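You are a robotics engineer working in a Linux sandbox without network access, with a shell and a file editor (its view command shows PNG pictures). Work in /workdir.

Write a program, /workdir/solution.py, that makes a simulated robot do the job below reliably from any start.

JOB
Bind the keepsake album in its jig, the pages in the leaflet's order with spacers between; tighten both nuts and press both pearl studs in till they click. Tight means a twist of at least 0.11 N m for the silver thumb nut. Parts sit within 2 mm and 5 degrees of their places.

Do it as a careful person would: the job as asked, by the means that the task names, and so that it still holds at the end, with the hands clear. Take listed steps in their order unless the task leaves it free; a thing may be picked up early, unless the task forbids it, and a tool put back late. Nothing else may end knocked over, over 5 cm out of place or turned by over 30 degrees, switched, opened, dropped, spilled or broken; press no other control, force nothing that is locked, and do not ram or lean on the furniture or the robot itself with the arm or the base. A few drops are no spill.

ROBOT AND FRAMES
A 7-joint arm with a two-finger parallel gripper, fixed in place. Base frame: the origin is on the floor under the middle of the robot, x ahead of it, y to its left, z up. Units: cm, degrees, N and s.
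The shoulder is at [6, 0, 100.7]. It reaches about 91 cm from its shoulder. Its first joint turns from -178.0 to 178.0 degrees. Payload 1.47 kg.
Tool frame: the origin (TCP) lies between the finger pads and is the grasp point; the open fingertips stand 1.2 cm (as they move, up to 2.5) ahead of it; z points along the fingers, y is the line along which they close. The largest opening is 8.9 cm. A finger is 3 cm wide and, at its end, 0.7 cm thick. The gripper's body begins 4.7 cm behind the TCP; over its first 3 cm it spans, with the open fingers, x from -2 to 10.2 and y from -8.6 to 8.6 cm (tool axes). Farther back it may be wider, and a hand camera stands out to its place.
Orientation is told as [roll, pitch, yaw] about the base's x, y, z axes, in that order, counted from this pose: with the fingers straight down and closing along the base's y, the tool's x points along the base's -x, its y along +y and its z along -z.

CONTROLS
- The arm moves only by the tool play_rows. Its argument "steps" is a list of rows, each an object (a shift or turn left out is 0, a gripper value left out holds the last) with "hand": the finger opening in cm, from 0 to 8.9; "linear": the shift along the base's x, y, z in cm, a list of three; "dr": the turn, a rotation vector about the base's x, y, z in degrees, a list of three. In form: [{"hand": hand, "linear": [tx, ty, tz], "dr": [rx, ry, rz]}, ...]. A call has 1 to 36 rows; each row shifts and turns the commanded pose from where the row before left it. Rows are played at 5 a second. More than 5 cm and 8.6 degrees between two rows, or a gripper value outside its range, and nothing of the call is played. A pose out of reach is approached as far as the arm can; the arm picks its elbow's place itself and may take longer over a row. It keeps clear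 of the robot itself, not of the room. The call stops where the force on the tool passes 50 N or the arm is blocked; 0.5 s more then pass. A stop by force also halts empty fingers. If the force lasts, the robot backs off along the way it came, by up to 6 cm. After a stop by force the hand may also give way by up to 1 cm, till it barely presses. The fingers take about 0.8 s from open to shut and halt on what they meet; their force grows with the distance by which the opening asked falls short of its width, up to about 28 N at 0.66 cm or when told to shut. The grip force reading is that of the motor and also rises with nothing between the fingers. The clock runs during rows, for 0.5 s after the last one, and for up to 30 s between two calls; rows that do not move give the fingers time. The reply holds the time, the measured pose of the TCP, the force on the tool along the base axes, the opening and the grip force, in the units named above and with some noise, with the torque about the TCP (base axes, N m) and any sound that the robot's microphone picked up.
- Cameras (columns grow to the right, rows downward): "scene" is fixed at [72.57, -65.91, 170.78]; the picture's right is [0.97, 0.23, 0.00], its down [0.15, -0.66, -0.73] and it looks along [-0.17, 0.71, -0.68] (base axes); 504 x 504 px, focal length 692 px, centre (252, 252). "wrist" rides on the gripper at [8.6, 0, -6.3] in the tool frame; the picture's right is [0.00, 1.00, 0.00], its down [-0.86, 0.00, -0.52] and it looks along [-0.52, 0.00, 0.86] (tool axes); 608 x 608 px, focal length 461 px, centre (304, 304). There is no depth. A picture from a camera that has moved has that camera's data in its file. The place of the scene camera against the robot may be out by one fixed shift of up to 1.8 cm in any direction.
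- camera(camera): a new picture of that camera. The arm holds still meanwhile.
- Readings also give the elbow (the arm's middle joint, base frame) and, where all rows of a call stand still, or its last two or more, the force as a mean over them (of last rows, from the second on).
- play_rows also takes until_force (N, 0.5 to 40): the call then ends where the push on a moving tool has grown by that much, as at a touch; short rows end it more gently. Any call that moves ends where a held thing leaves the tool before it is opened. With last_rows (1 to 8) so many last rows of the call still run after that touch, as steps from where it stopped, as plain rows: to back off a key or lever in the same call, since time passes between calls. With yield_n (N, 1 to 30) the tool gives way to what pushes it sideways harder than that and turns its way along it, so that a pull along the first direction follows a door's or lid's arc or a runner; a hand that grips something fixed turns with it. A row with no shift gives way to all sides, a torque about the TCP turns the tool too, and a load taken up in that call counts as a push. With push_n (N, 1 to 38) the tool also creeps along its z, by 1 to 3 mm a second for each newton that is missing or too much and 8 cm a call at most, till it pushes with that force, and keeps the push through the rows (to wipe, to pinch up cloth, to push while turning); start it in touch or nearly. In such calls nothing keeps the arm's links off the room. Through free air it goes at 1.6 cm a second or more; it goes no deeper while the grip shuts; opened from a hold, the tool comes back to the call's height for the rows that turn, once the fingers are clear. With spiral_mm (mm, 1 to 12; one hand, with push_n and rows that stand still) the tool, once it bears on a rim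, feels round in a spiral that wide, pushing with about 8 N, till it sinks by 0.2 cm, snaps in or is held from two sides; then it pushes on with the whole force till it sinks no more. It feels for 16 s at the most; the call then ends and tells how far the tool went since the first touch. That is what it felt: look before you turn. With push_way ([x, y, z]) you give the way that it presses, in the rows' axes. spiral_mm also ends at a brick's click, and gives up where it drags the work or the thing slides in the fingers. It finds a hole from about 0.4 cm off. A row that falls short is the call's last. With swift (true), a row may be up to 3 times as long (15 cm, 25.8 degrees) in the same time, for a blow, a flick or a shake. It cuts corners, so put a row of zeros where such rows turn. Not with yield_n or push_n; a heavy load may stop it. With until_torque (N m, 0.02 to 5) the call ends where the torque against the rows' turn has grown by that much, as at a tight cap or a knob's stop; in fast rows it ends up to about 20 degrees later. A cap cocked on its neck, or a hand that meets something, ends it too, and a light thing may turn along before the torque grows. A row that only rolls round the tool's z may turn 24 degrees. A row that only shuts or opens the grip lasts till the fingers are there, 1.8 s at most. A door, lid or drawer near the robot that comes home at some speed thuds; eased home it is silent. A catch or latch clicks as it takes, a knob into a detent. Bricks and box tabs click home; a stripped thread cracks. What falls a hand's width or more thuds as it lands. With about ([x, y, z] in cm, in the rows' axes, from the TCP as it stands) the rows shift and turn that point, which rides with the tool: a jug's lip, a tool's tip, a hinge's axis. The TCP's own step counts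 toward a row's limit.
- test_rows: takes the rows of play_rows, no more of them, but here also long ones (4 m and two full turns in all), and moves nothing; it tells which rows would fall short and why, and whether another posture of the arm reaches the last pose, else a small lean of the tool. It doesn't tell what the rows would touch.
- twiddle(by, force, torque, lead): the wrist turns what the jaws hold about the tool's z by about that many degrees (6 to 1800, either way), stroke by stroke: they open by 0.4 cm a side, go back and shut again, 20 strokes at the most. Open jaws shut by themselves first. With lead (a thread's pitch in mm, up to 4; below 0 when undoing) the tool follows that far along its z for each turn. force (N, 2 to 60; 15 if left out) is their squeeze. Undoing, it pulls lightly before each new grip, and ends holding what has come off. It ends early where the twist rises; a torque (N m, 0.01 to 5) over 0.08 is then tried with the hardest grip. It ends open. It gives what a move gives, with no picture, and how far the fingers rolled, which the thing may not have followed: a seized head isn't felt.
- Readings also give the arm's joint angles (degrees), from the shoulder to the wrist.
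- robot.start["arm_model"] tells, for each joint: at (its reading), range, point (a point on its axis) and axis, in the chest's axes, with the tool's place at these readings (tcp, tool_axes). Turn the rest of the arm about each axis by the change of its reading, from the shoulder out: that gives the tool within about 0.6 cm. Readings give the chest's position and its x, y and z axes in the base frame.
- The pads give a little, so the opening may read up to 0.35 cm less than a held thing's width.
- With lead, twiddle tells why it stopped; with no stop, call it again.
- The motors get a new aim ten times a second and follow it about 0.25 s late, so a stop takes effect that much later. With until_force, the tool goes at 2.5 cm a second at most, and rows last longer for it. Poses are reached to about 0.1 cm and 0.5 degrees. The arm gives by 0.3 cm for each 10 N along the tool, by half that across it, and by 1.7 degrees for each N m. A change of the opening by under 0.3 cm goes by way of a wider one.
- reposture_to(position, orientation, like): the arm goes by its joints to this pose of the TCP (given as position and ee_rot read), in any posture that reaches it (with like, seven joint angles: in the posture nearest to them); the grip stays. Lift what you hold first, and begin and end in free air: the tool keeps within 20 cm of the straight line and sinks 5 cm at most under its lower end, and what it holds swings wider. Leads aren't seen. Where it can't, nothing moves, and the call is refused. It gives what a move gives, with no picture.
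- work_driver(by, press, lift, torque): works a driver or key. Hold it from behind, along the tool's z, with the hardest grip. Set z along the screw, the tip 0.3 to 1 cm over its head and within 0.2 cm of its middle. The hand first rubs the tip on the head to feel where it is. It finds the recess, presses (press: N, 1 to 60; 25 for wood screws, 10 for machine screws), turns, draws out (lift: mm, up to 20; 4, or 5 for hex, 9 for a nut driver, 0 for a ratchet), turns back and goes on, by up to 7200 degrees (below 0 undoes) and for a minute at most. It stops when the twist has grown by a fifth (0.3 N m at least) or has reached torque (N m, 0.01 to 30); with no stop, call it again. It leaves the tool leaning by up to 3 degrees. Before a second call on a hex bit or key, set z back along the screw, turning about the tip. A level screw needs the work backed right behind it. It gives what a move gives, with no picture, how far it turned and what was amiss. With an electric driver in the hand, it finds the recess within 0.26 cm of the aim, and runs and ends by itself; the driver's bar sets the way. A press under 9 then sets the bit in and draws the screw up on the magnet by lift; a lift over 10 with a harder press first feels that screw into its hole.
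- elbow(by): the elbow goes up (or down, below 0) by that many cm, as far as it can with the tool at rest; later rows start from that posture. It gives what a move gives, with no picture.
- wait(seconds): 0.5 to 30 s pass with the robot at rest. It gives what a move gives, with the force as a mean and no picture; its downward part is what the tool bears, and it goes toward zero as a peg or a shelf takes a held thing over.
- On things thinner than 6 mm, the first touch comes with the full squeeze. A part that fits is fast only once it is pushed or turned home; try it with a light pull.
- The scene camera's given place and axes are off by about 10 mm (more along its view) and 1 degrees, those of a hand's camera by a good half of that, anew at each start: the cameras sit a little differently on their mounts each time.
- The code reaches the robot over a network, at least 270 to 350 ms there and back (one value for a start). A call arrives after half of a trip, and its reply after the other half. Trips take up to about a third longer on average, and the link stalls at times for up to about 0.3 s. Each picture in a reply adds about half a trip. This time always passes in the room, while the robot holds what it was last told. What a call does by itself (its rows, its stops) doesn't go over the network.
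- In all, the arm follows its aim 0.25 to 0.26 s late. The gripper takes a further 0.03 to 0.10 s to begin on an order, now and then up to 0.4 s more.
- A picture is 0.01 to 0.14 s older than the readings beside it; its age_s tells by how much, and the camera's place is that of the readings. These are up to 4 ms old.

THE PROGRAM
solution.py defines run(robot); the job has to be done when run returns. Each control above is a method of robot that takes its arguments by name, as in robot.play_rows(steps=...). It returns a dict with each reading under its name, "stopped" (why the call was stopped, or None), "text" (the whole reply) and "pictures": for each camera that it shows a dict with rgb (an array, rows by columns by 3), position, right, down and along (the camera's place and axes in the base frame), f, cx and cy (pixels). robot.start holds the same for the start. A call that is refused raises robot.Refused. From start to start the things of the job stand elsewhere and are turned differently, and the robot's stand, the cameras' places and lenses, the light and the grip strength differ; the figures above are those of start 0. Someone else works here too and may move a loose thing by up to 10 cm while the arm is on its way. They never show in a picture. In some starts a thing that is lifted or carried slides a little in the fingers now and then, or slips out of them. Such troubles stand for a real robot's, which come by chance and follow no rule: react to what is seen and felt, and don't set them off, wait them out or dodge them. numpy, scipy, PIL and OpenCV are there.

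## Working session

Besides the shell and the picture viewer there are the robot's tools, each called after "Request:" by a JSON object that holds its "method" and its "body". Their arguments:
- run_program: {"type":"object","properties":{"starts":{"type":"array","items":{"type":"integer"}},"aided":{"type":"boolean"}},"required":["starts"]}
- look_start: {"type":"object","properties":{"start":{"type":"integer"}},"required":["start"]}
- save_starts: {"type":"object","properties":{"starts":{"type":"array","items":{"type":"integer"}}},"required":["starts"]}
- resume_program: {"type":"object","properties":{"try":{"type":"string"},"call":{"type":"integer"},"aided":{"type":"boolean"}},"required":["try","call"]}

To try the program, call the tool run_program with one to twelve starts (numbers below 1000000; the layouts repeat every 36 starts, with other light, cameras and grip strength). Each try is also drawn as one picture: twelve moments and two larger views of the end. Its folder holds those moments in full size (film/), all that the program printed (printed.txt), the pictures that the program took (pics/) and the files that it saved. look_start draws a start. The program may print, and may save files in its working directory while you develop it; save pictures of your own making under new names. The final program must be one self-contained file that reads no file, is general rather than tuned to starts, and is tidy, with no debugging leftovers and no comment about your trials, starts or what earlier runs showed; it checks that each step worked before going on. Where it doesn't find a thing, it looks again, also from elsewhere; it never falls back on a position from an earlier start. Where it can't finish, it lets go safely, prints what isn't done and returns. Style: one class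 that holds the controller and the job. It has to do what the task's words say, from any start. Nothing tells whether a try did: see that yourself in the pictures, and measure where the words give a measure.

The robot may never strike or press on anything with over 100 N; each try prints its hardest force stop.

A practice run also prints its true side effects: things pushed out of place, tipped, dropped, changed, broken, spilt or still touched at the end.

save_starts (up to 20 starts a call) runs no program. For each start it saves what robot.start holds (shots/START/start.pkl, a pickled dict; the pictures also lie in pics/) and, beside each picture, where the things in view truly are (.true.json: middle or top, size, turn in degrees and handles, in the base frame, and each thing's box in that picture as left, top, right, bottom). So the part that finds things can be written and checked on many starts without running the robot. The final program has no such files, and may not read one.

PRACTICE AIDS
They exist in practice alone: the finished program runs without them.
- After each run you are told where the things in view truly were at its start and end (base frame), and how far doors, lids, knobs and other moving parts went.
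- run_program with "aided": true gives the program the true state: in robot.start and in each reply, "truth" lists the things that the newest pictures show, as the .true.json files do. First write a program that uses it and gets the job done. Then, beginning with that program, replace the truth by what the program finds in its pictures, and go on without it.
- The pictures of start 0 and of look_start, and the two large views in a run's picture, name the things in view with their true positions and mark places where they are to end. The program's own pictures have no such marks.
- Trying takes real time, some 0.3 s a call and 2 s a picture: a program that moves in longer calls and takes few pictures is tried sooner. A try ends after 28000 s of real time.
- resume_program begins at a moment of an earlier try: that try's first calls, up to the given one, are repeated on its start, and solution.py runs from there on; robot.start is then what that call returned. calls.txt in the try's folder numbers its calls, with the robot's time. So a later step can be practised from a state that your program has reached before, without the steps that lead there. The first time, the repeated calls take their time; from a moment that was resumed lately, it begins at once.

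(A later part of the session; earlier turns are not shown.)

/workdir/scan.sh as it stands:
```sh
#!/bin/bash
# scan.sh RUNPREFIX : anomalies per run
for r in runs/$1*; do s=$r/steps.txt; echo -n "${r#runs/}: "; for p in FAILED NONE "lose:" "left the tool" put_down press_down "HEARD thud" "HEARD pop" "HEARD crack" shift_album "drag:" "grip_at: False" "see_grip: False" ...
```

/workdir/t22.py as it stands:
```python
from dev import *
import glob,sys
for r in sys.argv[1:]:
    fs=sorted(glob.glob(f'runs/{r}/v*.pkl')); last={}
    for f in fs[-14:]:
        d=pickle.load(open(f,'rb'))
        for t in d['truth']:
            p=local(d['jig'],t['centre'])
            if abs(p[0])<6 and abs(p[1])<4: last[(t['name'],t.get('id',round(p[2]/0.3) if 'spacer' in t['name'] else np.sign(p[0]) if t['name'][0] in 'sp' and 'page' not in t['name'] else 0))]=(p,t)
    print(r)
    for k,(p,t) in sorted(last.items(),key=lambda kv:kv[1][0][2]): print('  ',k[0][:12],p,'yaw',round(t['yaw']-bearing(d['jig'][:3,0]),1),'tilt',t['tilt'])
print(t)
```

Request:
{"method": "run_program", "body": {"starts": [237,238,239,240,241,242,243,244,245,246,249,250], "aided": true}}

```text
start 237: the program ran to its end; ended at 1362 s after 501 calls; force stops 0; side effects: none; picture: runs/050_start237/film.png
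truly, at the start (base frame, cm): spacer strip middle [34.3, 37.6, 75.8], turned -45.0 degrees; pink page middle [75.3, 8.4, 75.9], turned -50.0 degrees; spacer strip middle [37.1, 40.4, 75.8], turned -45.0 degrees; yellow page middle [72.9, 24.1, 75.9], turned -50.0 degrees; spacer strip middle [39.9, 43.2, 75.8], turned -45.0 degrees; green page middle [69.0, 3.1, 75.9], turned -50.0 degrees; spacer strip middle [42.8, 46.0, 75.8], turned -45.0 degrees; blue page middle [66.6, 18.8, 75.9], turned -50.0 degrees; spacer strip middle [45.6, 48.9, 75.8], turned -45.0 degrees; purple page middle [60.3, 13.6, 75.9], turned -50.0 degrees; spacer strip middle [48.4, 51.7, 75.8], turned -45.0 degrees; front cover middle [81.6, 13.6, 75.8], turned -50.0 degrees; silver thumb nut middle [24.0, 47.4, 74.5], turned -32.0 degrees; pearl stud middle [52.7, 29.2, 74.8], turned 58.0 degrees; silver thumb nut middle [24.7, 42.6, 74.5], turned -138.0 degrees; pearl stud middle [49.3, 24.3, 74.8], turned 65.0 degrees
truly, at the end (base frame, cm): pink page middle [55.8, 35.8, 75.7], turned -45.0 degrees; yellow page middle [55.9, 35.8, 76.3], turned -45.0 degrees; green page middle [55.9, 35.8, 76.9], turned -45.0 degrees; blue page middle [55.8, 35.8, 77.6], turned -44.0 degrees; purple page middle [55.8, 35.8, 78.2], turned -45.0 degrees; front cover middle [55.8, 35.8, 78.7], turned -45.0 degrees; silver thumb nut middle [59.7, 34.6, 79.4], turned -160.0 degrees; pearl stud middle [58.0, 32.5, 79.4], turned 30.0 degrees; silver thumb nut middle [54.6, 39.7, 79.4], turned 92.0 degrees; pearl stud middle [52.5, 38.0, 79.4], turned 34.0 degrees; back cover middle [55.8, 35.8, 77.2], turned -44.0 degrees; spacer rest middle [39.2, 46.8, 74.8], turned -45.0 degrees; page rest middle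 [71.0, 13.6, 74.8], turned -50.0 degrees
The album is bound.
t 1361.5

start 238: the program ran to its end; ended at 1367 s after 497 calls; force stops 0; side effects: none; picture: runs/050_start238/film.png
truly, at the start (base frame, cm): spacer strip middle [30.3, 33.2, 75.8], turned -47.0 degrees; pink page middle [69.9, 5.9, 75.9], turned -44.0 degrees; spacer strip middle [33.2, 35.9, 75.8], turned -47.0 degrees; yellow page middle [65.8, 21.3, 75.9], turned -44.0 degrees; spacer strip middle [36.2, 38.6, 75.8], turned -47.0 degrees; green page middle [64.2, 0.0, 75.9], turned -44.0 degrees; spacer strip middle [39.1, 41.3, 75.8], turned -47.0 degrees; blue page middle [60.1, 15.4, 75.9], turned -44.0 degrees; spacer strip middle [42.0, 44.1, 75.8], turned -47.0 degrees; purple page middle [51.2, 9.6, 75.7], turned 145.0 degrees; spacer strip middle [44.9, 46.8, 75.8], turned -47.0 degrees; front cover middle [78.9, 7.3, 75.6], turned 135.0 degrees; silver thumb nut middle [43.7, 18.9, 74.5], turned 172.0 degrees; pearl stud middle [62.1, 30.0, 74.8], turned -119.0 degrees; silver thumb nut middle [22.9, 46.8, 74.5], turned -72.0 degrees; pearl stud middle [45.0, 30.3, 74.8], turned -66.0 degrees
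truly, at the end (base frame, cm): pink page middle [52.3, 32.3, 75.7], turned -46.0 degrees; spacer strip middle [53.7, 33.6, 75.8], turned -46.0 degrees; yellow page middle [52.4, 32.2, 76.3], turned -45.0 degrees; green page middle [52.4, 32.2, 76.9], turned -45.0 degrees; blue page middle [52.3, 32.2, 77.6], turned -45.0 degrees; purple page middle [52.3, 32.3, 78.2], turned -45.0 degrees; front cover middle [52.3, 32.3, 78.7], turned -45.0 degrees; silver thumb nut middle [51.1, 36.1, 79.4], turned 37.0 degrees; pearl stud middle [54.5, 28.9, 79.4], turned 166.0 degrees; silver thumb nut middle [56.2, 31.0, 79.4], turned -88.0 degrees; pearl stud middle [49.0, 34.4, 79.4], turned -32.0 degrees; back cover middle [52.3, 32.2, 77.2], turned -45.0 degrees; spacer rest middle [35.5, 42.3, 74.8], turned -47.0 degrees; page rest middle [65.0, 10.7, 74.8], turned -44.0 degrees; album leaflet middle [70.3, 42.0, 87.3], turned -44.0 degrees
The album is bound.
t 1366.8

start 239: the program ran to its end; ended at 1368 s after 519 calls; force stops 0; side effects: none; picture: runs/050_start239/film.png
truly, at the start (base frame, cm): spacer strip middle [37.8, 34.0, 75.8], turned -45.0 degrees; pink page middle [77.6, 6.5, 75.9], turned -52.0 degrees; spacer strip middle [40.7, 36.8, 75.8], turned -45.0 degrees; yellow page middle [75.6, 22.2, 75.9], turned -52.0 degrees; spacer strip middle [43.5, 39.7, 75.8], turned -45.0 degrees; green page middle [71.1, 1.4, 75.9], turned -52.0 degrees; spacer strip middle [46.3, 42.5, 75.8], turned -45.0 degrees; blue page middle [69.1, 17.1, 75.9], turned -52.0 degrees; spacer strip middle [49.1, 45.3, 75.8], turned -45.0 degrees; purple page middle [62.7, 12.1, 75.9], turned -52.0 degrees; spacer strip middle [52.0, 48.2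, 75.8], turned -45.0 degrees; front cover middle [88.2, 15.3, 75.1], turned 178.0 degrees; silver thumb nut middle [39.2, 56.2, 74.5], turned 147.0 degrees; pearl stud middle [47.1, 27.7, 74.8], turned 18.0 degrees; silver thumb nut middle [33.2, 49.6, 74.5], turned -38.0 degrees; pearl stud middle [50.8, 23.4, 74.8], turned 81.0 degrees
truly, at the end (base frame, cm): spacer strip middle [60.7, 33.5, 75.2], turned -45.0 degrees; pink page middle [59.4, 32.2, 75.7], turned -45.0 degrees; yellow page middle [59.4, 32.2, 76.3], turned -45.0 degrees; green page middle [59.4, 32.2, 76.9], turned -45.0 degrees; blue page middle [59.3, 32.2, 77.6], turned -45.0 degrees; purple page middle [59.3, 32.3, 78.2], turned -45.0 degrees; front cover middle [59.3, 32.3, 78.7], turned -45.0 degrees; silver thumb nut middle [63.2, 31.0, 79.4], turned 13.0 degrees; pearl stud middle [56.0, 34.5, 79.4], turned 49.0 degrees; silver thumb nut middle [58.1, 36.1, 79.4], turned -167.0 degrees; pearl stud middle [61.5, 28.9, 79.4], turned 52.0 degrees; back cover middle [59.3, 32.2, 77.2], turned -45.0 degrees; spacer rest middle [42.7, 43.3, 74.8], turned -45.0 degrees
The album is bound.
t 1368.3

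start 240: the program ran to its end; ended at 1416 s after 537 calls; force stops 0; side effects: none; picture: runs/050_start240/film.png
truly, at the start (base frame, cm): spacer strip middle [34.7, 37.0, 75.8], turned -36.0 degrees; pink page middle [73.5, 10.7, 75.9], turned -44.0 degrees; spacer strip middle [37.1, 40.2, 75.8], turned -36.0 degrees; yellow page middle [73.2, 23.8, 75.9], turned 147.0 degrees; spacer strip middle [39.4, 43.5, 75.8], turned -36.0 degrees; green page middle [67.8, 4.8, 75.9], turned -44.0 degrees; spacer strip middle [41.8, 46.7, 75.8], turned -36.0 degrees; blue page middle [63.7, 20.1, 75.9], turned -44.0 degrees; spacer strip middle [44.1, 50.0, 75.8], turned -36.0 degrees; purple page middle [56.4, 13.4, 75.9], turned 160.0 degrees; spacer strip middle [46.5, 53.2, 75.8], turned -36.0 degrees; front cover middle [85.5, 20.0, 75.1], turned -126.0 degrees; silver thumb nut middle [47.3, 29.2, 74.5], turned 177.0 degrees; pearl stud middle [46.9, 36.9, 74.8], turned -142.0 degrees; silver thumb nut middle [42.0, 30.5, 74.5], turned -162.0 degrees; pearl stud middle [58.3, 43.2, 74.8], turned 76.0 degrees
truly, at the end (base frame, cm): pink page middle [55.8, 35.8, 75.7], turned -45.0 degrees; yellow page middle [55.8, 35.9, 76.3], turned -44.0 degrees; green page middle [55.8, 35.9, 76.9], turned -45.0 degrees; blue page middle [55.8, 35.8, 77.6], turned -45.0 degrees; purple page middle [55.8, 35.9, 78.2], turned -45.0 degrees; front cover middle [55.8, 35.9, 78.7], turned -45.0 degrees; silver thumb nut middle [59.7, 34.7, 79.4], turned 16.0 degrees; pearl stud middle [52.5, 38.0, 79.4], turned -125.0 degrees; silver thumb nut middle [54.6, 39.7, 79.4], turned 119.0 degrees; pearl stud middle [58.0, 32.5, 79.4], turned 166.0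 degrees; back cover middle [55.8, 35.8, 77.2], turned -45.0 degrees; spacer rest middle [38.1, 46.9, 74.8], turned -36.0 degrees; page rest middle [68.6, 15.4, 74.8], turned -44.0 degrees
The album is bound.
t 1416.2

start 241: the program ran to its end; ended at 1559 s after 557 calls; force stops 0; side effects: none; picture: runs/050_start241/film.png
truly, at the start (base frame, cm): spacer strip middle [34.0, 23.9, 75.8], turned -46.0 degrees; pink page middle [75.2, -2.8, 75.9], turned -37.0 degrees; spacer strip middle [36.8, 26.7, 75.8], turned -46.0 degrees; yellow page middle [69.3, 11.9, 75.9], turned -37.0 degrees; spacer strip middle [39.7, 29.5, 75.8], turned -46.0 degrees; green page middle [70.2, -9.4, 75.9], turned -37.0 degrees; spacer strip middle [42.6, 32.2, 75.8], turned -46.0 degrees; blue page middle [64.3, 5.4, 75.9], turned -37.0 degrees; spacer strip middle [45.5, 35.0, 75.8], turned -46.0 degrees; purple page middle [59.4, -1.1, 75.9], turned -37.0 degrees; spacer strip middle [48.4, 37.8, 75.8], turned -46.0 degrees; front cover middle [87.2, 4.0, 75.3], turned -101.0 degrees; silver thumb nut middle [45.1, 9.1, 74.5], turned -7.0 degrees; pearl stud middle [41.3, 16.1, 74.8], turned -73.0 degrees; silver thumb nut middle [21.3, 29.5, 74.5], turned 125.0 degrees; pearl stud middle [52.0, 11.4, 74.8], turned -103.0 degrees
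truly, at the end (base frame, cm): spacer strip middle [57.2, 23.0, 75.2], turned -45.0 degrees; pink page middle [55.9, 21.6, 75.7], turned -45.0 degrees; yellow page middle [55.9, 21.6, 76.3], turned -45.0 degrees; spacer strip middle [57.2, 23.0, 76.4], turned -45.0 degrees; green page middle [55.9, 21.6, 76.9], turned -45.0 degrees; spacer strip middle [57.2, 23.0, 77.0], turned -45.0 degrees; blue page middle [55.9, 21.6, 77.6], turned -45.0 degrees; purple page middle [55.9, 21.7, 78.2], turned -45.0 degrees; spacer strip middle [57.2, 23.0, 78.2], turned -45.0 degrees; front cover middle [55.9, 21.7, 78.7], turned -45.0 degrees; silver thumb nut middle [54.7, 25.5, 79.4], turned -155.0 degrees; pearl stud middle [52.5, 23.9, 79.4], turned -102.0 degrees; silver thumb nut middle [59.8, 20.5, 79.4], turned 32.0 degrees; pearl stud middle [58.0, 18.4, 79.4], turned -133.0 degrees; spacer rest middle [39.0, 33.1, 74.8], turned -46.0 degrees; back cover middle [55.9, 21.7, 77.2], turned -45.0 degrees
The album is bound.
t 1559.0

start 242: the program ran to its end; ended at 1618 s after 593 calls; force stops 0; side effects: none; picture: runs/050_start242/film.png
truly, at the start (base frame, cm): spacer strip middle [35.1, 15.2, 75.8], turned -42.0 degrees; pink page middle [73.7, -11.6, 75.9], turned -49.0 degrees; spacer strip middle [37.8, 18.1, 75.8], turned -42.0 degrees; yellow page middle [71.1, 4.0, 75.9], turned -49.0 degrees; spacer strip middle [40.4, 21.1, 75.8], turned -42.0 degrees; green page middle [67.5, -17.0, 75.9], turned -49.0 degrees; spacer strip middle [43.1, 24.1, 75.8], turned -42.0 degrees; blue page middle [63.5, -0.2, 75.9], turned 149.0 degrees; spacer strip middle [45.8, 27.0, 75.8], turned -42.0 degrees; purple page middle [56.1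, -6.3, 75.7], turned 129.0 degrees; spacer strip middle [48.5, 30.0, 75.8], turned -42.0 degrees; front cover middle [86.2, -2.9, 74.2], turned -58.0 degrees; silver thumb nut middle [61.1, 18.2, 74.5], turned 95.0 degrees; pearl stud middle [54.0, 45.4, 74.8], turned 4.0 degrees; silver thumb nut middle [34.7, 30.1, 75.3], turned 65.0 degrees; pearl stud middle [46.8, 39.6, 74.8], turned 145.0 degrees
truly, at the end (base frame, cm): spacer strip middle [57.1, 15.9, 75.2], turned -45.0 degrees; pink page middle [55.8, 14.6, 75.7], turned -45.0 degrees; spacer strip middle [57.1, 15.9, 75.8], turned -45.0 degrees; yellow page middle [55.8, 14.5, 76.3], turned -45.0 degrees; spacer strip middle [57.2, 15.9, 76.4], turned -45.0 degrees; green page middle [55.8, 14.5, 76.9], turned -45.0 degrees; spacer strip middle [57.1, 15.9, 77.0], turned -45.0 degrees; blue page middle [55.8, 14.6, 77.6], turned -45.0 degrees; spacer strip middle [57.1, 15.9, 77.6], turned -45.0 degrees; purple page middle [55.8, 14.6, 78.2], turned -45.0 degrees; spacer strip middle [57.1, 15.9, 78.2], turned -45.0 degrees; front cover middle [55.8, 14.6, 78.7], turned -45.0 degrees; silver thumb nut middle [59.7, 13.3, 79.4], turned 132.0 degrees; pearl stud middle [58.0, 11.2, 79.4], turned -86.0 degrees; silver thumb nut middle [54.6, 18.4, 79.4], turned -12.0 degrees; pearl stud middle [52.5, 16.8, 79.4], turned 57.0 degrees
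The album is bound.
t 1617.8

start 243: the program ran to its end; ended at 1310 s after 489 calls; force stops 0; side effects: none; picture: runs/050_start243/film.png
truly, at the start (base frame, cm): spacer strip middle [26.3, 31.5, 75.8], turned -48.0 degrees; pink page middle [69.4, 2.4, 75.9], turned -45.0 degrees; spacer strip middle [29.3, 34.2, 75.8], turned -48.0 degrees; yellow page middle [65.4, 17.7, 75.9], turned -45.0 degrees; spacer strip middle [32.2, 36.9, 75.8], turned -48.0 degrees; green page middle [63.6, -3.5, 75.9], turned -45.0 degrees; spacer strip middle [35.2, 39.5, 75.8], turned -48.0 degrees; blue page middle [59.7, 11.9, 75.9], turned -45.0 degrees; spacer strip middle [38.2, 42.2, 75.8], turned -48.0 degrees; purple page middle [50.6, 7.7, 75.8], turned 141.0 degrees; spacer strip middle [41.2, 44.9, 75.8], turned -48.0 degrees; front cover middle [80.2, 9.4, 75.4], turned -135.0 degrees; silver thumb nut middle [44.9, 20.5, 74.5], turned 175.0 degrees; pearl stud middle [39.2, 24.8, 74.8], turned 120.0 degrees; silver thumb nut middle [43.7, 14.2, 74.5], turned 34.0 degrees; pearl stud middle [24.6, 51.1, 74.8], turned -158.0 degrees
truly, at the end (base frame, cm): pink page middle [48.8, 28.7, 75.7], turned -45.0 degrees; yellow page middle [48.9, 28.7, 76.3], turned -45.0 degrees; green page middle [48.8, 28.7, 77.0], turned -45.0 degrees; blue page middle [48.8, 28.7, 77.6], turned -45.0 degrees; purple page middle [48.8, 28.7, 78.2], turned -45.0 degrees; front cover middle [48.8, 28.7, 78.7], turned -45.0 degrees; silver thumb nut middle [52.7, 27.5, 79.5], turned 43.0 degrees; pearl stud middle [45.4, 30.8, 79.3], turned 150.0 degrees; silver thumb nut middle [47.6, 32.6, 79.5], turned -126.0 degrees; pearl stud middle [50.9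, 25.3, 79.3], turned -158.0 degrees; back cover middle [48.8, 28.7, 77.2], turned -45.0 degrees; spacer rest middle [31.6, 40.5, 74.8], turned -48.0 degrees; album leaflet middle [65.0, 40.7, 87.3], turned -45.0 degrees; page rest middle [64.5, 7.1, 74.8], turned -45.0 degrees
The album is bound.
t 1309.6

start 244: the program ran to its end; ended at 1435 s after 530 calls; force stops 0; side effects: none; picture: runs/050_start244/film.png
truly, at the start (base frame, cm): spacer strip middle [33.8, 24.8, 75.8], turned -46.0 degrees; pink page middle [75.0, -6.2, 75.9], turned -47.0 degrees; spacer strip middle [36.7, 27.6, 75.8], turned -46.0 degrees; yellow page middle [71.7, 9.3, 75.9], turned -47.0 degrees; spacer strip middle [39.6, 30.4, 75.8], turned -46.0 degrees; green page middle [69.7, -13.1, 75.9], turned 147.0 degrees; spacer strip middle [42.5, 33.1, 75.8], turned -46.0 degrees; blue page middle [65.7, 3.7, 75.9], turned -47.0 degrees; spacer strip middle [45.4, 35.9, 75.8], turned -46.0 degrees; purple page middle [57.5, 1.0, 75.9], turned 148.0 degrees; spacer strip middle [48.3, 38.7, 75.8], turned -46.0 degrees; front cover middle [89.3, 1.3, 74.2], turned -72.0 degrees; silver thumb nut middle [43.3, 20.0, 74.5], turned -3.0 degrees; pearl stud middle [50.2, 50.6, 74.8], turned 136.0 degrees; silver thumb nut middle [56.9, 55.4, 74.5], turned -106.0 degrees; pearl stud middle [39.4, 17.3, 74.8], turned 69.0 degrees
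truly, at the end (base frame, cm): spacer strip middle [57.2, 22.9, 75.2], turned -45.0 degrees; pink page middle [55.8, 21.6, 75.7], turned -45.0 degrees; spacer strip middle [57.2, 22.9, 75.8], turned -45.0 degrees; yellow page middle [55.9, 21.6, 76.3], turned -45.0 degrees; green page middle [55.8, 21.6, 77.0], turned -45.0 degrees; blue page middle [55.9, 21.6, 77.6], turned -45.0 degrees; spacer strip middle [57.2, 22.9, 77.6], turned -45.0 degrees; purple page middle [55.8, 21.6, 78.2], turned -45.0 degrees; spacer strip middle [57.2, 23.0, 78.2], turned -45.0 degrees; front cover middle [55.8, 21.7, 78.7], turned -45.0 degrees; silver thumb nut middle [54.6, 25.5, 79.4], turned -136.0 degrees; pearl stud middle [57.9, 18.3, 79.4], turned 136.0 degrees; silver thumb nut middle [59.7, 20.4, 79.4], turned 137.0 degrees; pearl stud middle [52.5, 23.8, 79.4], turned 38.0 degrees; spacer rest middle [38.9, 34.0, 74.8], turned -46.0 degrees; back cover middle [55.8, 21.6, 77.2], turned -45.0 degrees
The album is bound.
t 1434.7

start 245: the program ran to its end; ended at 1498 s after 550 calls; force stops 0; side effects: none; picture: runs/050_start245/film.png
truly, at the start (base frame, cm): spacer strip middle [20.8, 28.2, 75.8], turned -43.0 degrees; pink page middle [67.7, -2.4, 75.9], turned -37.0 degrees; spacer strip middle [23.5, 31.1, 75.8], turned -43.0 degrees; yellow page middle [61.7, 12.3, 75.9], turned -37.0 degrees; spacer strip middle [26.2, 34.1, 75.8], turned -43.0 degrees; green page middle [62.8, -9.0, 75.9], turned -37.0 degrees; spacer strip middle [29.0, 37.0, 75.8], turned -43.0 degrees; blue page middle [56.8, 5.7, 75.9], turned -37.0 degrees; spacer strip middle [31.7, 39.9, 75.8], turned -43.0 degrees; purple page middle [51.9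, -0.8, 75.9], turned -37.0 degrees; spacer strip middle [34.4, 42.9, 75.8], turned -43.0 degrees; front cover middle [77.4, 3.7, 75.8], turned -24.0 degrees; silver thumb nut middle [39.9, 19.5, 74.5], turned 135.0 degrees; pearl stud middle [41.5, 36.8, 74.8], turned -111.0 degrees; silver thumb nut middle [40.4, 49.7, 74.5], turned 56.0 degrees; pearl stud middle [36.0, 31.1, 74.8], turned -37.0 degrees
truly, at the end (base frame, cm): pink page middle [45.3, 25.2, 75.7], turned -45.0 degrees; yellow page middle [45.3, 25.2, 76.3], turned -44.0 degrees; green page middle [45.2, 25.2, 76.9], turned -45.0 degrees; blue page middle [45.2, 25.3, 77.6], turned -45.0 degrees; purple page middle [45.3, 25.3, 78.2], turned -45.0 degrees; front cover middle [45.2, 25.3, 78.7], turned -45.0 degrees; silver thumb nut middle [44.1, 29.1, 79.4], turned -9.0 degrees; pearl stud middle [47.4, 21.9, 79.4], turned -53.0 degrees; silver thumb nut middle [49.1, 24.0, 79.4], turned -177.0 degrees; pearl stud middle [41.9, 27.5, 79.4], turned -4.0 degrees; back cover middle [45.3, 25.2, 77.2], turned -45.0 degrees; album leaflet middle [61.5, 37.2, 87.3], turned -45.0 degrees; spacer rest middle [25.3, 37.6, 74.8], turned -43.0 degrees; page rest middle [62.3, 1.7, 74.8], turned -37.0 degrees
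The album is bound.
t 1497.6

start 246: the program ran to its end; ended at 1654 s after 627 calls; force stops 1, the hardest at 50 N; side effects: none; picture: runs/050_start246/film.png
truly, at the start (base frame, cm): spacer strip middle [34.5, 24.2, 75.8], turned -45.0 degrees; pink page middle [77.2, -6.5, 75.9], turned -47.0 degrees; spacer strip middle [37.3, 27.0, 75.8], turned -45.0 degrees; yellow page middle [73.9, 9.0, 75.9], turned -47.0 degrees; spacer strip middle [40.1, 29.9, 75.8], turned -45.0 degrees; green page middle [71.2, -12.1, 75.9], turned -47.0 degrees; spacer strip middle [42.9, 32.7, 75.8], turned -45.0 degrees; blue page middle [67.9, 3.4, 75.9], turned -47.0 degrees; spacer strip middle [45.7, 35.6, 75.8], turned -45.0 degrees; purple page middle [57.8, -0.1, 75.9], turned -13.0 degrees; spacer strip middle [48.5, 38.4, 75.8], turned -45.0 degrees; front cover middle [91.3, -1.1, 75.0], turned 96.0 degrees; silver thumb nut middle [37.0, 48.1, 74.5], turned 27.0 degrees; pearl stud middle [27.1, 39.0, 74.8], turned 0.0 degrees; silver thumb nut middle [36.2, 40.2, 75.3], turned 14.0 degrees; pearl stud middle [63.2, 23.6, 74.8], turned 88.0 degrees
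truly, at the end (base frame, cm): pink page middle [55.9, 21.6, 75.7], turned -44.0 degrees; yellow page middle [55.9, 21.6, 76.3], turned -44.0 degrees; green page middle [55.9, 21.6, 76.9], turned -44.0 degrees; spacer strip middle [57.2, 23.0, 77.0], turned -44.0 degrees; blue page middle [55.9, 21.6, 77.6], turned -44.0 degrees; spacer strip middle [57.2, 23.0, 77.6], turned -44.0 degrees; purple page middle [55.9, 21.6, 78.2], turned -45.0 degrees; spacer strip middle [57.2, 23.0, 78.2], turned -45.0 degrees; front cover middle [55.9, 21.7, 78.7], turned -45.0 degrees; silver thumb nut middle [59.8, 20.5, 79.4], turned -95.0 degrees; pearl stud middle [52.5, 23.8, 79.4], turned 0.0 degrees; silver thumb nut middle [54.7, 25.5, 79.4], turned -76.0 degrees; pearl stud middle [58.1, 18.3, 79.4], turned -48.0 degrees; spacer rest middle [39.3, 33.5, 74.8], turned -45.0 degrees; back cover middle [55.9, 21.6, 77.2], turned -44.0 degrees; album leaflet middle [72.0, 33.8, 87.3], turned -44.0 degrees
The album is bound.
t 1653.5

start 249: the program ran to its end; ended at 1374 s after 501 calls; force stops 0; side effects: none; picture: runs/050_start249/film.png
truly, at the start (base frame, cm): spacer strip middle [30.8, 34.0, 75.8], turned -45.0 degrees; pink page middle [68.7, 8.4, 75.9], turned -51.0 degrees; spacer strip middle [33.6, 36.8, 75.8], turned -45.0 degrees; yellow page middle [66.5, 24.2, 75.9], turned -51.0 degrees; spacer strip middle [36.4, 39.7, 75.8], turned -45.0 degrees; green page middle [62.3, 3.3, 75.9], turned -51.0 degrees; spacer strip middle [39.2, 42.5, 75.8], turned -45.0 degrees; blue page middle [60.1, 19.0, 75.9], turned -51.0 degrees; spacer strip middle [42.1, 45.3, 75.8], turned -45.0 degrees; purple page middle [53.8, 13.9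, 75.9], turned -51.0 degrees; spacer strip middle [44.9, 48.2, 75.8], turned -45.0 degrees; front cover middle [78.5, 16.5, 74.9], turned -142.0 degrees; silver thumb nut middle [42.5, 29.9, 74.5], turned 11.0 degrees; pearl stud middle [54.1, 40.3, 74.8], turned 31.0 degrees; silver thumb nut middle [29.5, 53.5, 74.5], turned 109.0 degrees; pearl stud middle [43.9, 24.1, 74.8], turned -162.0 degrees
truly, at the end (base frame, cm): pink page middle [52.4, 32.2, 75.7], turned -44.0 degrees; yellow page middle [52.4, 32.2, 76.3], turned -44.0 degrees; green page middle [52.4, 32.2, 76.9], turned -44.0 degrees; blue page middle [52.3, 32.2, 77.6], turned -45.0 degrees; purple page middle [52.3, 32.3, 78.2], turned -45.0 degrees; front cover middle [52.3, 32.3, 78.7], turned -45.0 degrees; silver thumb nut middle [51.1, 36.1, 79.4], turned -104.0 degrees; pearl stud middle [54.5, 28.9, 79.4], turned 166.0 degrees; silver thumb nut middle [56.2, 31.1, 79.4], turned -37.0 degrees; pearl stud middle [49.0, 34.4, 79.4], turned 168.0 degrees; back cover middle [52.3, 32.2, 77.2], turned -45.0 degrees; spacer rest middle [35.6, 43.3, 74.8], turned -45.0 degrees; page rest middle [64.4, 13.7, 74.8], turned -51.0 degrees; album leaflet middle [68.3, 44.9, 87.3], turned -45.0 degrees
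The album is bound.
t 1374.2

start 250: the program ran to its end; ended at 1697 s after 652 calls; force stops 0; side effects: none; picture: runs/050_start250/film.png
truly, at the start (base frame, cm): spacer strip middle [27.2, 30.5, 75.8], turned -45.0 degrees; pink page middle [74.6, -1.3, 75.9], turned -33.0 degrees; spacer strip middle [30.0, 33.3, 75.8], turned -45.0 degrees; yellow page middle [67.9, 16.7, 75.9], turned -45.0 degrees; spacer strip middle [32.9, 36.1, 75.8], turned -45.0 degrees; green page middle [65.8, -4.5, 75.9], turned -45.0 degrees; spacer strip middle [35.7, 39.0, 75.8], turned -45.0 degrees; blue page middle [58.9, 15.2, 75.8], turned 141.0 degrees; spacer strip middle [38.5, 41.8, 75.8], turned -45.0 degrees; purple page middle [56.2, 5.2, 75.9], turned -45.0 degrees; spacer strip middle [41.4, 44.6, 75.8], turned -45.0 degrees; front cover middle [79.3, 8.9, 75.8], turned -45.0 degrees; silver thumb nut middle [33.3, 21.5, 74.5], turned -74.0 degrees; pearl stud middle [21.7, 44.8, 74.8], turned -30.0 degrees; silver thumb nut middle [52.6, 33.9, 74.5], turned -107.0 degrees; pearl stud middle [42.2, 55.7, 74.8], turned 35.0 degrees
truly, at the end (base frame, cm): pink page middle [48.7, 28.7, 75.7], turned -45.0 degrees; yellow page middle [48.7, 28.7, 76.3], turned -45.0 degrees; green page middle [48.7, 28.7, 76.9], turned -45.0 degrees; blue page middle [48.7, 28.7, 77.6], turned -45.0 degrees; purple page middle [48.7, 28.8, 78.2], turned -45.0 degrees; front cover middle [48.7, 28.8, 78.7], turned -45.0 degrees; silver thumb nut middle [47.5, 32.6, 79.4], turned -168.0 degrees; pearl stud middle [45.4, 30.9, 79.4], turned -29.0 degrees; silver thumb nut middle [52.6, 27.5, 79.4], turned -92.0 degrees; pearl stud middle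 [50.9, 25.4, 79.4], turned -40.0 degrees; back cover middle [48.7, 28.7, 77.2], turned -45.0 degrees; spacer rest middle [32.1, 39.7, 74.8], turned -45.0 degrees; album leaflet middle [65.0, 40.7, 87.3], turned -45.0 degrees; page rest middle [66.8, 6.1, 74.8], turned -45.0 degrees
The album is bound.
t 1696.8
```

```bash
cd /workdir; ./scan.sh 050; python3 t22.py 050_start243 | head -17 | tail -8; grep -E "view_album|twiddle|push_stud|HEARD" runs/050_start243/steps.txt | sed 's/  */ /g' | cut -c1-130; for r in runs/047* runs/048* runs/050*; do echo -n "$(grep view_album $r/steps.txt | sed 's/.*tilt \[ *//; s/ .*//' | tr '\n' ' ') | "; done
```

```text
050_start237: 
050_start238: 
050_start239: 
050_start240: lose:=1; grip_at: False=1; 
050_start241: lose:=4; swivel: True=1; slide_rest=2; 
050_start242: lose:=4; swivel: True=1; slide_rest=4; 
050_start243: 
050_start244: lose:=2; swivel: True=1; slide_rest=2; 
050_start245: FAILED=2; lose:=2; grip_at: False=1; 
050_start246: FAILED=1; lose:=4; left the tool=1; insert: False=1; tighten: False=1; hook: True=1; swivel: True=1; slide_rest=2; 
050_start249: 
050_start250: FAILED=1; lose:=8; left the tool=1; put_down=1; on_posts: .* False=1; 
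   spacer strip [0.03 1.94 3.72] yaw 0.0 tilt 0
   purple page [0.03 0.1  4.22] yaw 0.0 tilt 0
   spacer strip [0.03 1.94 4.32] yaw 0.0 tilt 0
   front cover [0.03 0.1  4.72] yaw 0.0 tilt 0
   pearl stud [-3.86 -0.82  5.32] yaw 195.0 tilt 0
   pearl stud [ 3.92 -0.81  5.32] yaw -113.0 tilt 0
   silver thumb [3.64 2.01 5.52] yaw 88.0 tilt 0
   silver thumb [-3.58  2.01  5.52] yaw -81.0 tilt 0
625 v55 view_album: [0.08 0.21 4.98] yaw -0.1 tilt [-0.1 -0.5]
755 twiddle [-3.51 1.91 8.23] fingers rolled: 1100.0 | strokes: 7
823 twiddle [-3.48 1.92 8.09] fingers rolled: 1080.0 | strokes: 7
857 twiddle [-3.55 1.93 8.08] fingers rolled: 184.0 | strokes: 4 | stopped: the twist at the wrist rose to the torque asked for
878 v64 view_album: [-0.05 0.18 4.92] yaw 0.1 tilt [-3.2 -0.7]
1008 twiddle [3.62 1.97 7.95] fingers rolled: 1110.0 | strokes: 7
1074 twiddle [3.58 1.97 7.82] fingers rolled: 807.0 | strokes: 7 | stopped: the twist at the wrist rose to the torque asked for
1100 twiddle [-3.55 2.18 7.9 ] fingers rolled: 22.0 | strokes: 2 | stopped: the twist at the wrist rose to the torque asked for
1125 twiddle [3.64 2.07 7.78] fingers rolled: 2.0 | strokes: 2 | stopped: the twist at the wrist rose to the torque asked for
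1140 v73 view_album: [-0.06 0.06 4.94] yaw -0.2 tilt [-0.2 -0.6]
1200.5 HEARD snap
1215 v79 push_stud: [-3.96 -0.83 4.9 ] wanted 1 clicks 1
1227 v82 view_album: [-0.01 0.11 4.93] yaw -0.5 tilt [-0.3 -0.6]
1278.8 HEARD snap
1293 v88 push_stud: [ 3.88 -0.82 4.98] wanted 2 clicks 2
1303 v90 view_album: [-0.01 0.08 4.94] yaw -0.5 tilt [-0.2 -0.5]
0.3 -3.2 -3.4 -3.3 -3.1  | -0.6 -3.5 -3.6 -3.6 -4.1 -3.8  | 0. -3.2 -3.5 -3.5 -3.7  | -0.3 -3.3 -3.6 -3.8 -3.5  | -0.5 -3.1 -3.5 -3.6 -3.9  | 0.1 -2.9 -3. -3. -3.2 -3.5 -3.5  | 0.1 -2.9 -3.2 -3.1 -3.  | 0.1 -2.6 -3.3 -2.4 -2.8  | 0.3 -2.7 -2.9 -2.9 -2.6  | 0. -2.4 -3.3 -3.1 -2.9  | 0.1 -3. -3.3 -3.1 -3.  | -0.1 -3.4 -3.6 -3.4 -3.6  | -0.4 -3.7 -3.9 -4.1 -3.9  | -0.1 -2.9 -3.3 -3.5 -3.1  | -0.2 -3.2 -3.5 -3.4 -3.6  | -0.1 -3. -3.1 -3.2 -3.2  | -0.2 -3.3 -3.4 -3.2 -3.4  | 0.5 -2.3 -3. -2.8 -3.  | 0.2 -3.3 -3.5 -3.6 -3.  | -0.1 -3.2 -3.4 -3.5 -3.1  | -0.1 -3.2 -0.2 -0.3 -0.2  | 0.3 -3. -3. -3.2 -2.9  | -0.7 -3.5 -3.7 -3.6 -3.6  | -0.1 -3.3 -3. -3.4 -3.5 -3.8 -4.2  | -0.2 -3.2 -3.6 -3.7 -3.5  | -0. -3.1 -3.4 -3.3 -3.2  | 
```

```bash
cd /workdir; grep -B7 -A6 -E "FAILED" runs/050_start246/log.txt | sed 's/  */ /g' | cut -c1-200 | head -50
```

```text
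1076 play [-32.03 5.49 3.81] lag [0.05 0. 0.02] [ 0.1 0.1 -0.3] F [0.5, -0.3, -0.1] o 2.95 [ 41 35 19 103 -16 44 53]
1078 play [-32.06 5.35 2.84] lag [-0.02 0.05 -0.06] [ 0. -0.1 -0.2] F [0.0, 0.0, 0.5] o 2.95 [ 41 36 18 103 -16 43 53]
1080 play [-32.09 5.34 2.88] lag [-0.04 0.04 -0.1 ] [0. 0. 0.] F [-0.1, 0.8, 0.8] o 1.8 [ 41 36 19 103 -16 43 52]
1081 play [-32.16 5.38 3.56] lag [-0.04 -0.05 -0.18] [ 0. 0.2 -0.1] F [0.9, 0.4, -0.4] o 1.8 [ 41 36 19 103 -16 44 52]
1083 play [-32.1 5.44 5.77] lag [ 0.04 -0.02 0.01] [ 0. 0.2 -0.1] F [-0.4, 0.3, -0.2] o 1.8 [ 40 33 20 102 -14 47 51]
1083 v77 grip_at: True thumb nut [-32.07 5.44 0.65] yaw 45.1 tilt [-0. -0.] lean 0 yaw -165 d0.60 o1.8 [ 0.1 -0.04 2.23] pitch -0.1 roll -0.0
1086 play [-12.27 -1.96 9.28] lag [ -0.2 0.1 -12.1] stopped in row 10: the held thing left t F [1.1, -1.4, 0.5] o 0.15 [ 17 16 20 122 -8 44 9]
1086 v77 follow: FAILED path 16 stopped in row 10: the held thing left the tool; the commanded pose is now the measured one [ 17. 16. 20. 122. -8. 44. 9.]
1088 play [-12.66 -1.8 9.3 ] lag [ 0.07 -0.41 -0.02] [0. 0. 0.] F [-0.5, -0.1, 0.8] o 0.15 [ 17 16 20 122 -8 44 9]
1090 play [-12.66 -1.8 9.3 ] lag [ 0.07 -0.41 -0.02] [0. 0. 0.] F [1.1, -0.9, 0.1] o 2.42 [ 17 16 20 122 -8 44 9]
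1090 v77 insert: False thumb nut mouth [3.64 1.99 5.73] foot None
1094 play [ 4.74 -6.79 13.87] lag [ 0.29 -0.18 -0.02] [-0.2 -0.3 0.6] F [0.4, -0.2, -0.4] o 8.87 [ -7 3 22 138 51 18 -77]
1097 play [-0.86 -8.26 13.78] lag [ 0.37 -0.15 0.11] [ 0.1 -0.3 0.5] F [0.0, 0.7, 0.8] o 8.87 [ -8 0 20 138 49 37 -102]
1097 v79 view_album: [-0.02 0.12 4.9 ] yaw -0.3 tilt [-3. -0.5]
```

```bash
cd /workdir; ls; wc -l src/*.py; grep -n -E "tighten|twiddle|50 N" runs/050_start246/log.txt | cut -c1-260 | head -50
```

```text
JJ.pkl
__pycache__
base.py
build.sh
cal.py
col.py
dev.py
drop.py
drop2.py
drop3.py
drop4.py
drop5.py
e1.py
ed.py
fallback1.py
fing.py
fr.py
j1.py
last.sh
lastdrop.sh
main.py
main_old.py
mont.py
old_main.py
pics
pop.py
runs
scan.sh
shots
solution.py
src
st.sh
start0
t1.py
t10.py
t11.py
t12.py
t13.py
t14.py
t15.py
t16.py
t17.py
t18.py
t19.py
t2.py
t20.py
t21.py
t22.py
t23.py
t24.py
t25.py
t26.py
t3.py
t30.py
t31.py
t32.py
t33.py
t34.py
t35.py
t4.py
t40.py
t41.py
t42.py
t43.py
t44.py
t45.py
t46.py
t47.py
t48.py
t49.py
t5.py
t50.py
t51.py
t52.py
t53.py
t6.py
t7.py
t8.py
t9.py
tab.py
tab2.py
truth.py
v
whole.py
   110 src/00_head.py
    96 src/01_const.py
   122 src/10_arm.py
   104 src/15_room.py
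    72 src/20_cam.py
   104 src/30_cal.py
   174 src/35_plates.py
   159 src/38_rounds.py
   155 src/40_stock.py
   448 src/45_pick.py
   281 src/60_job.py
    51 src/70_run.py
  1876 total
392:939 twiddle [-3.57  1.91  7.99] fingers rolled: 1110.0 | strokes: 7
393:1008 twiddle [-3.59  1.89  7.88] fingers rolled: 1080.0 | strokes: 7
394:1033 twiddle [-3.62  1.93  7.89] fingers rolled: 68.0 | strokes: 2 | stopped: the twist at the wrist rose to the torque asked for
397:1036 v71 tighten: True [-3.73  2.14 11.88] joints allow a turn about the tool's z of: [170.0, -220.0]
470:1263 twiddle [3.61 1.88 8.13] fingers rolled: 1110.0 | strokes: 7
471:1331 twiddle [3.61 1.92 8.18] fingers rolled: 1080.0 | strokes: 7
472:1354 twiddle [3.66 1.97 8.38] ped: the force on the tool passed its limit at 50 N (the readings are from after the stop); the commanded pose is now the measured one | fingers rolled: 87.0 | strokes: 3
475:1358 v89 tighten: False [ 3.63  2.11 12.41] joints allow a turn about the tool's z of: [150.0, -270.0] | stops so far: 1, the hardest at 50 N
484:1390 twiddle [3.63 2.   7.78] stops so far: 1, the hardest at 50 N | fingers rolled: 2.0 | strokes: 2 | stopped: the twist at the wrist rose to the torque asked for
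487:1394 v91 tighten: True [ 3.85  2.04 11.83] joints allow a turn about the tool's z of: [230.0, -190.0] | stops so far: 1, the hardest at 50 N
492:1421 twiddle [-3.53  2.12  7.71] stops so far: 1, the hardest at 50 N | fingers rolled: 58.0 | strokes: 2 | stopped: the twist at the wrist rose to the torque asked for
495:1424 v91 tighten: True [-3.6   2.25 11.65] joints allow a turn about the tool's z of: [210.0, -210.0] | stops so far: 1, the hardest at 50 N
500:1448 twiddle [3.63 2.06 7.61] stops so far: 1, the hardest at 50 N | fingers rolled: 52.0 | strokes: 2 | stopped: the twist at the wrist rose to the torque asked for
503:1452 v91 tighten: True [ 3.72  2.15 11.58] joints allow a turn about the tool's z of: [230.0, -180.0] | stops so far: 1, the hardest at 50 N
```

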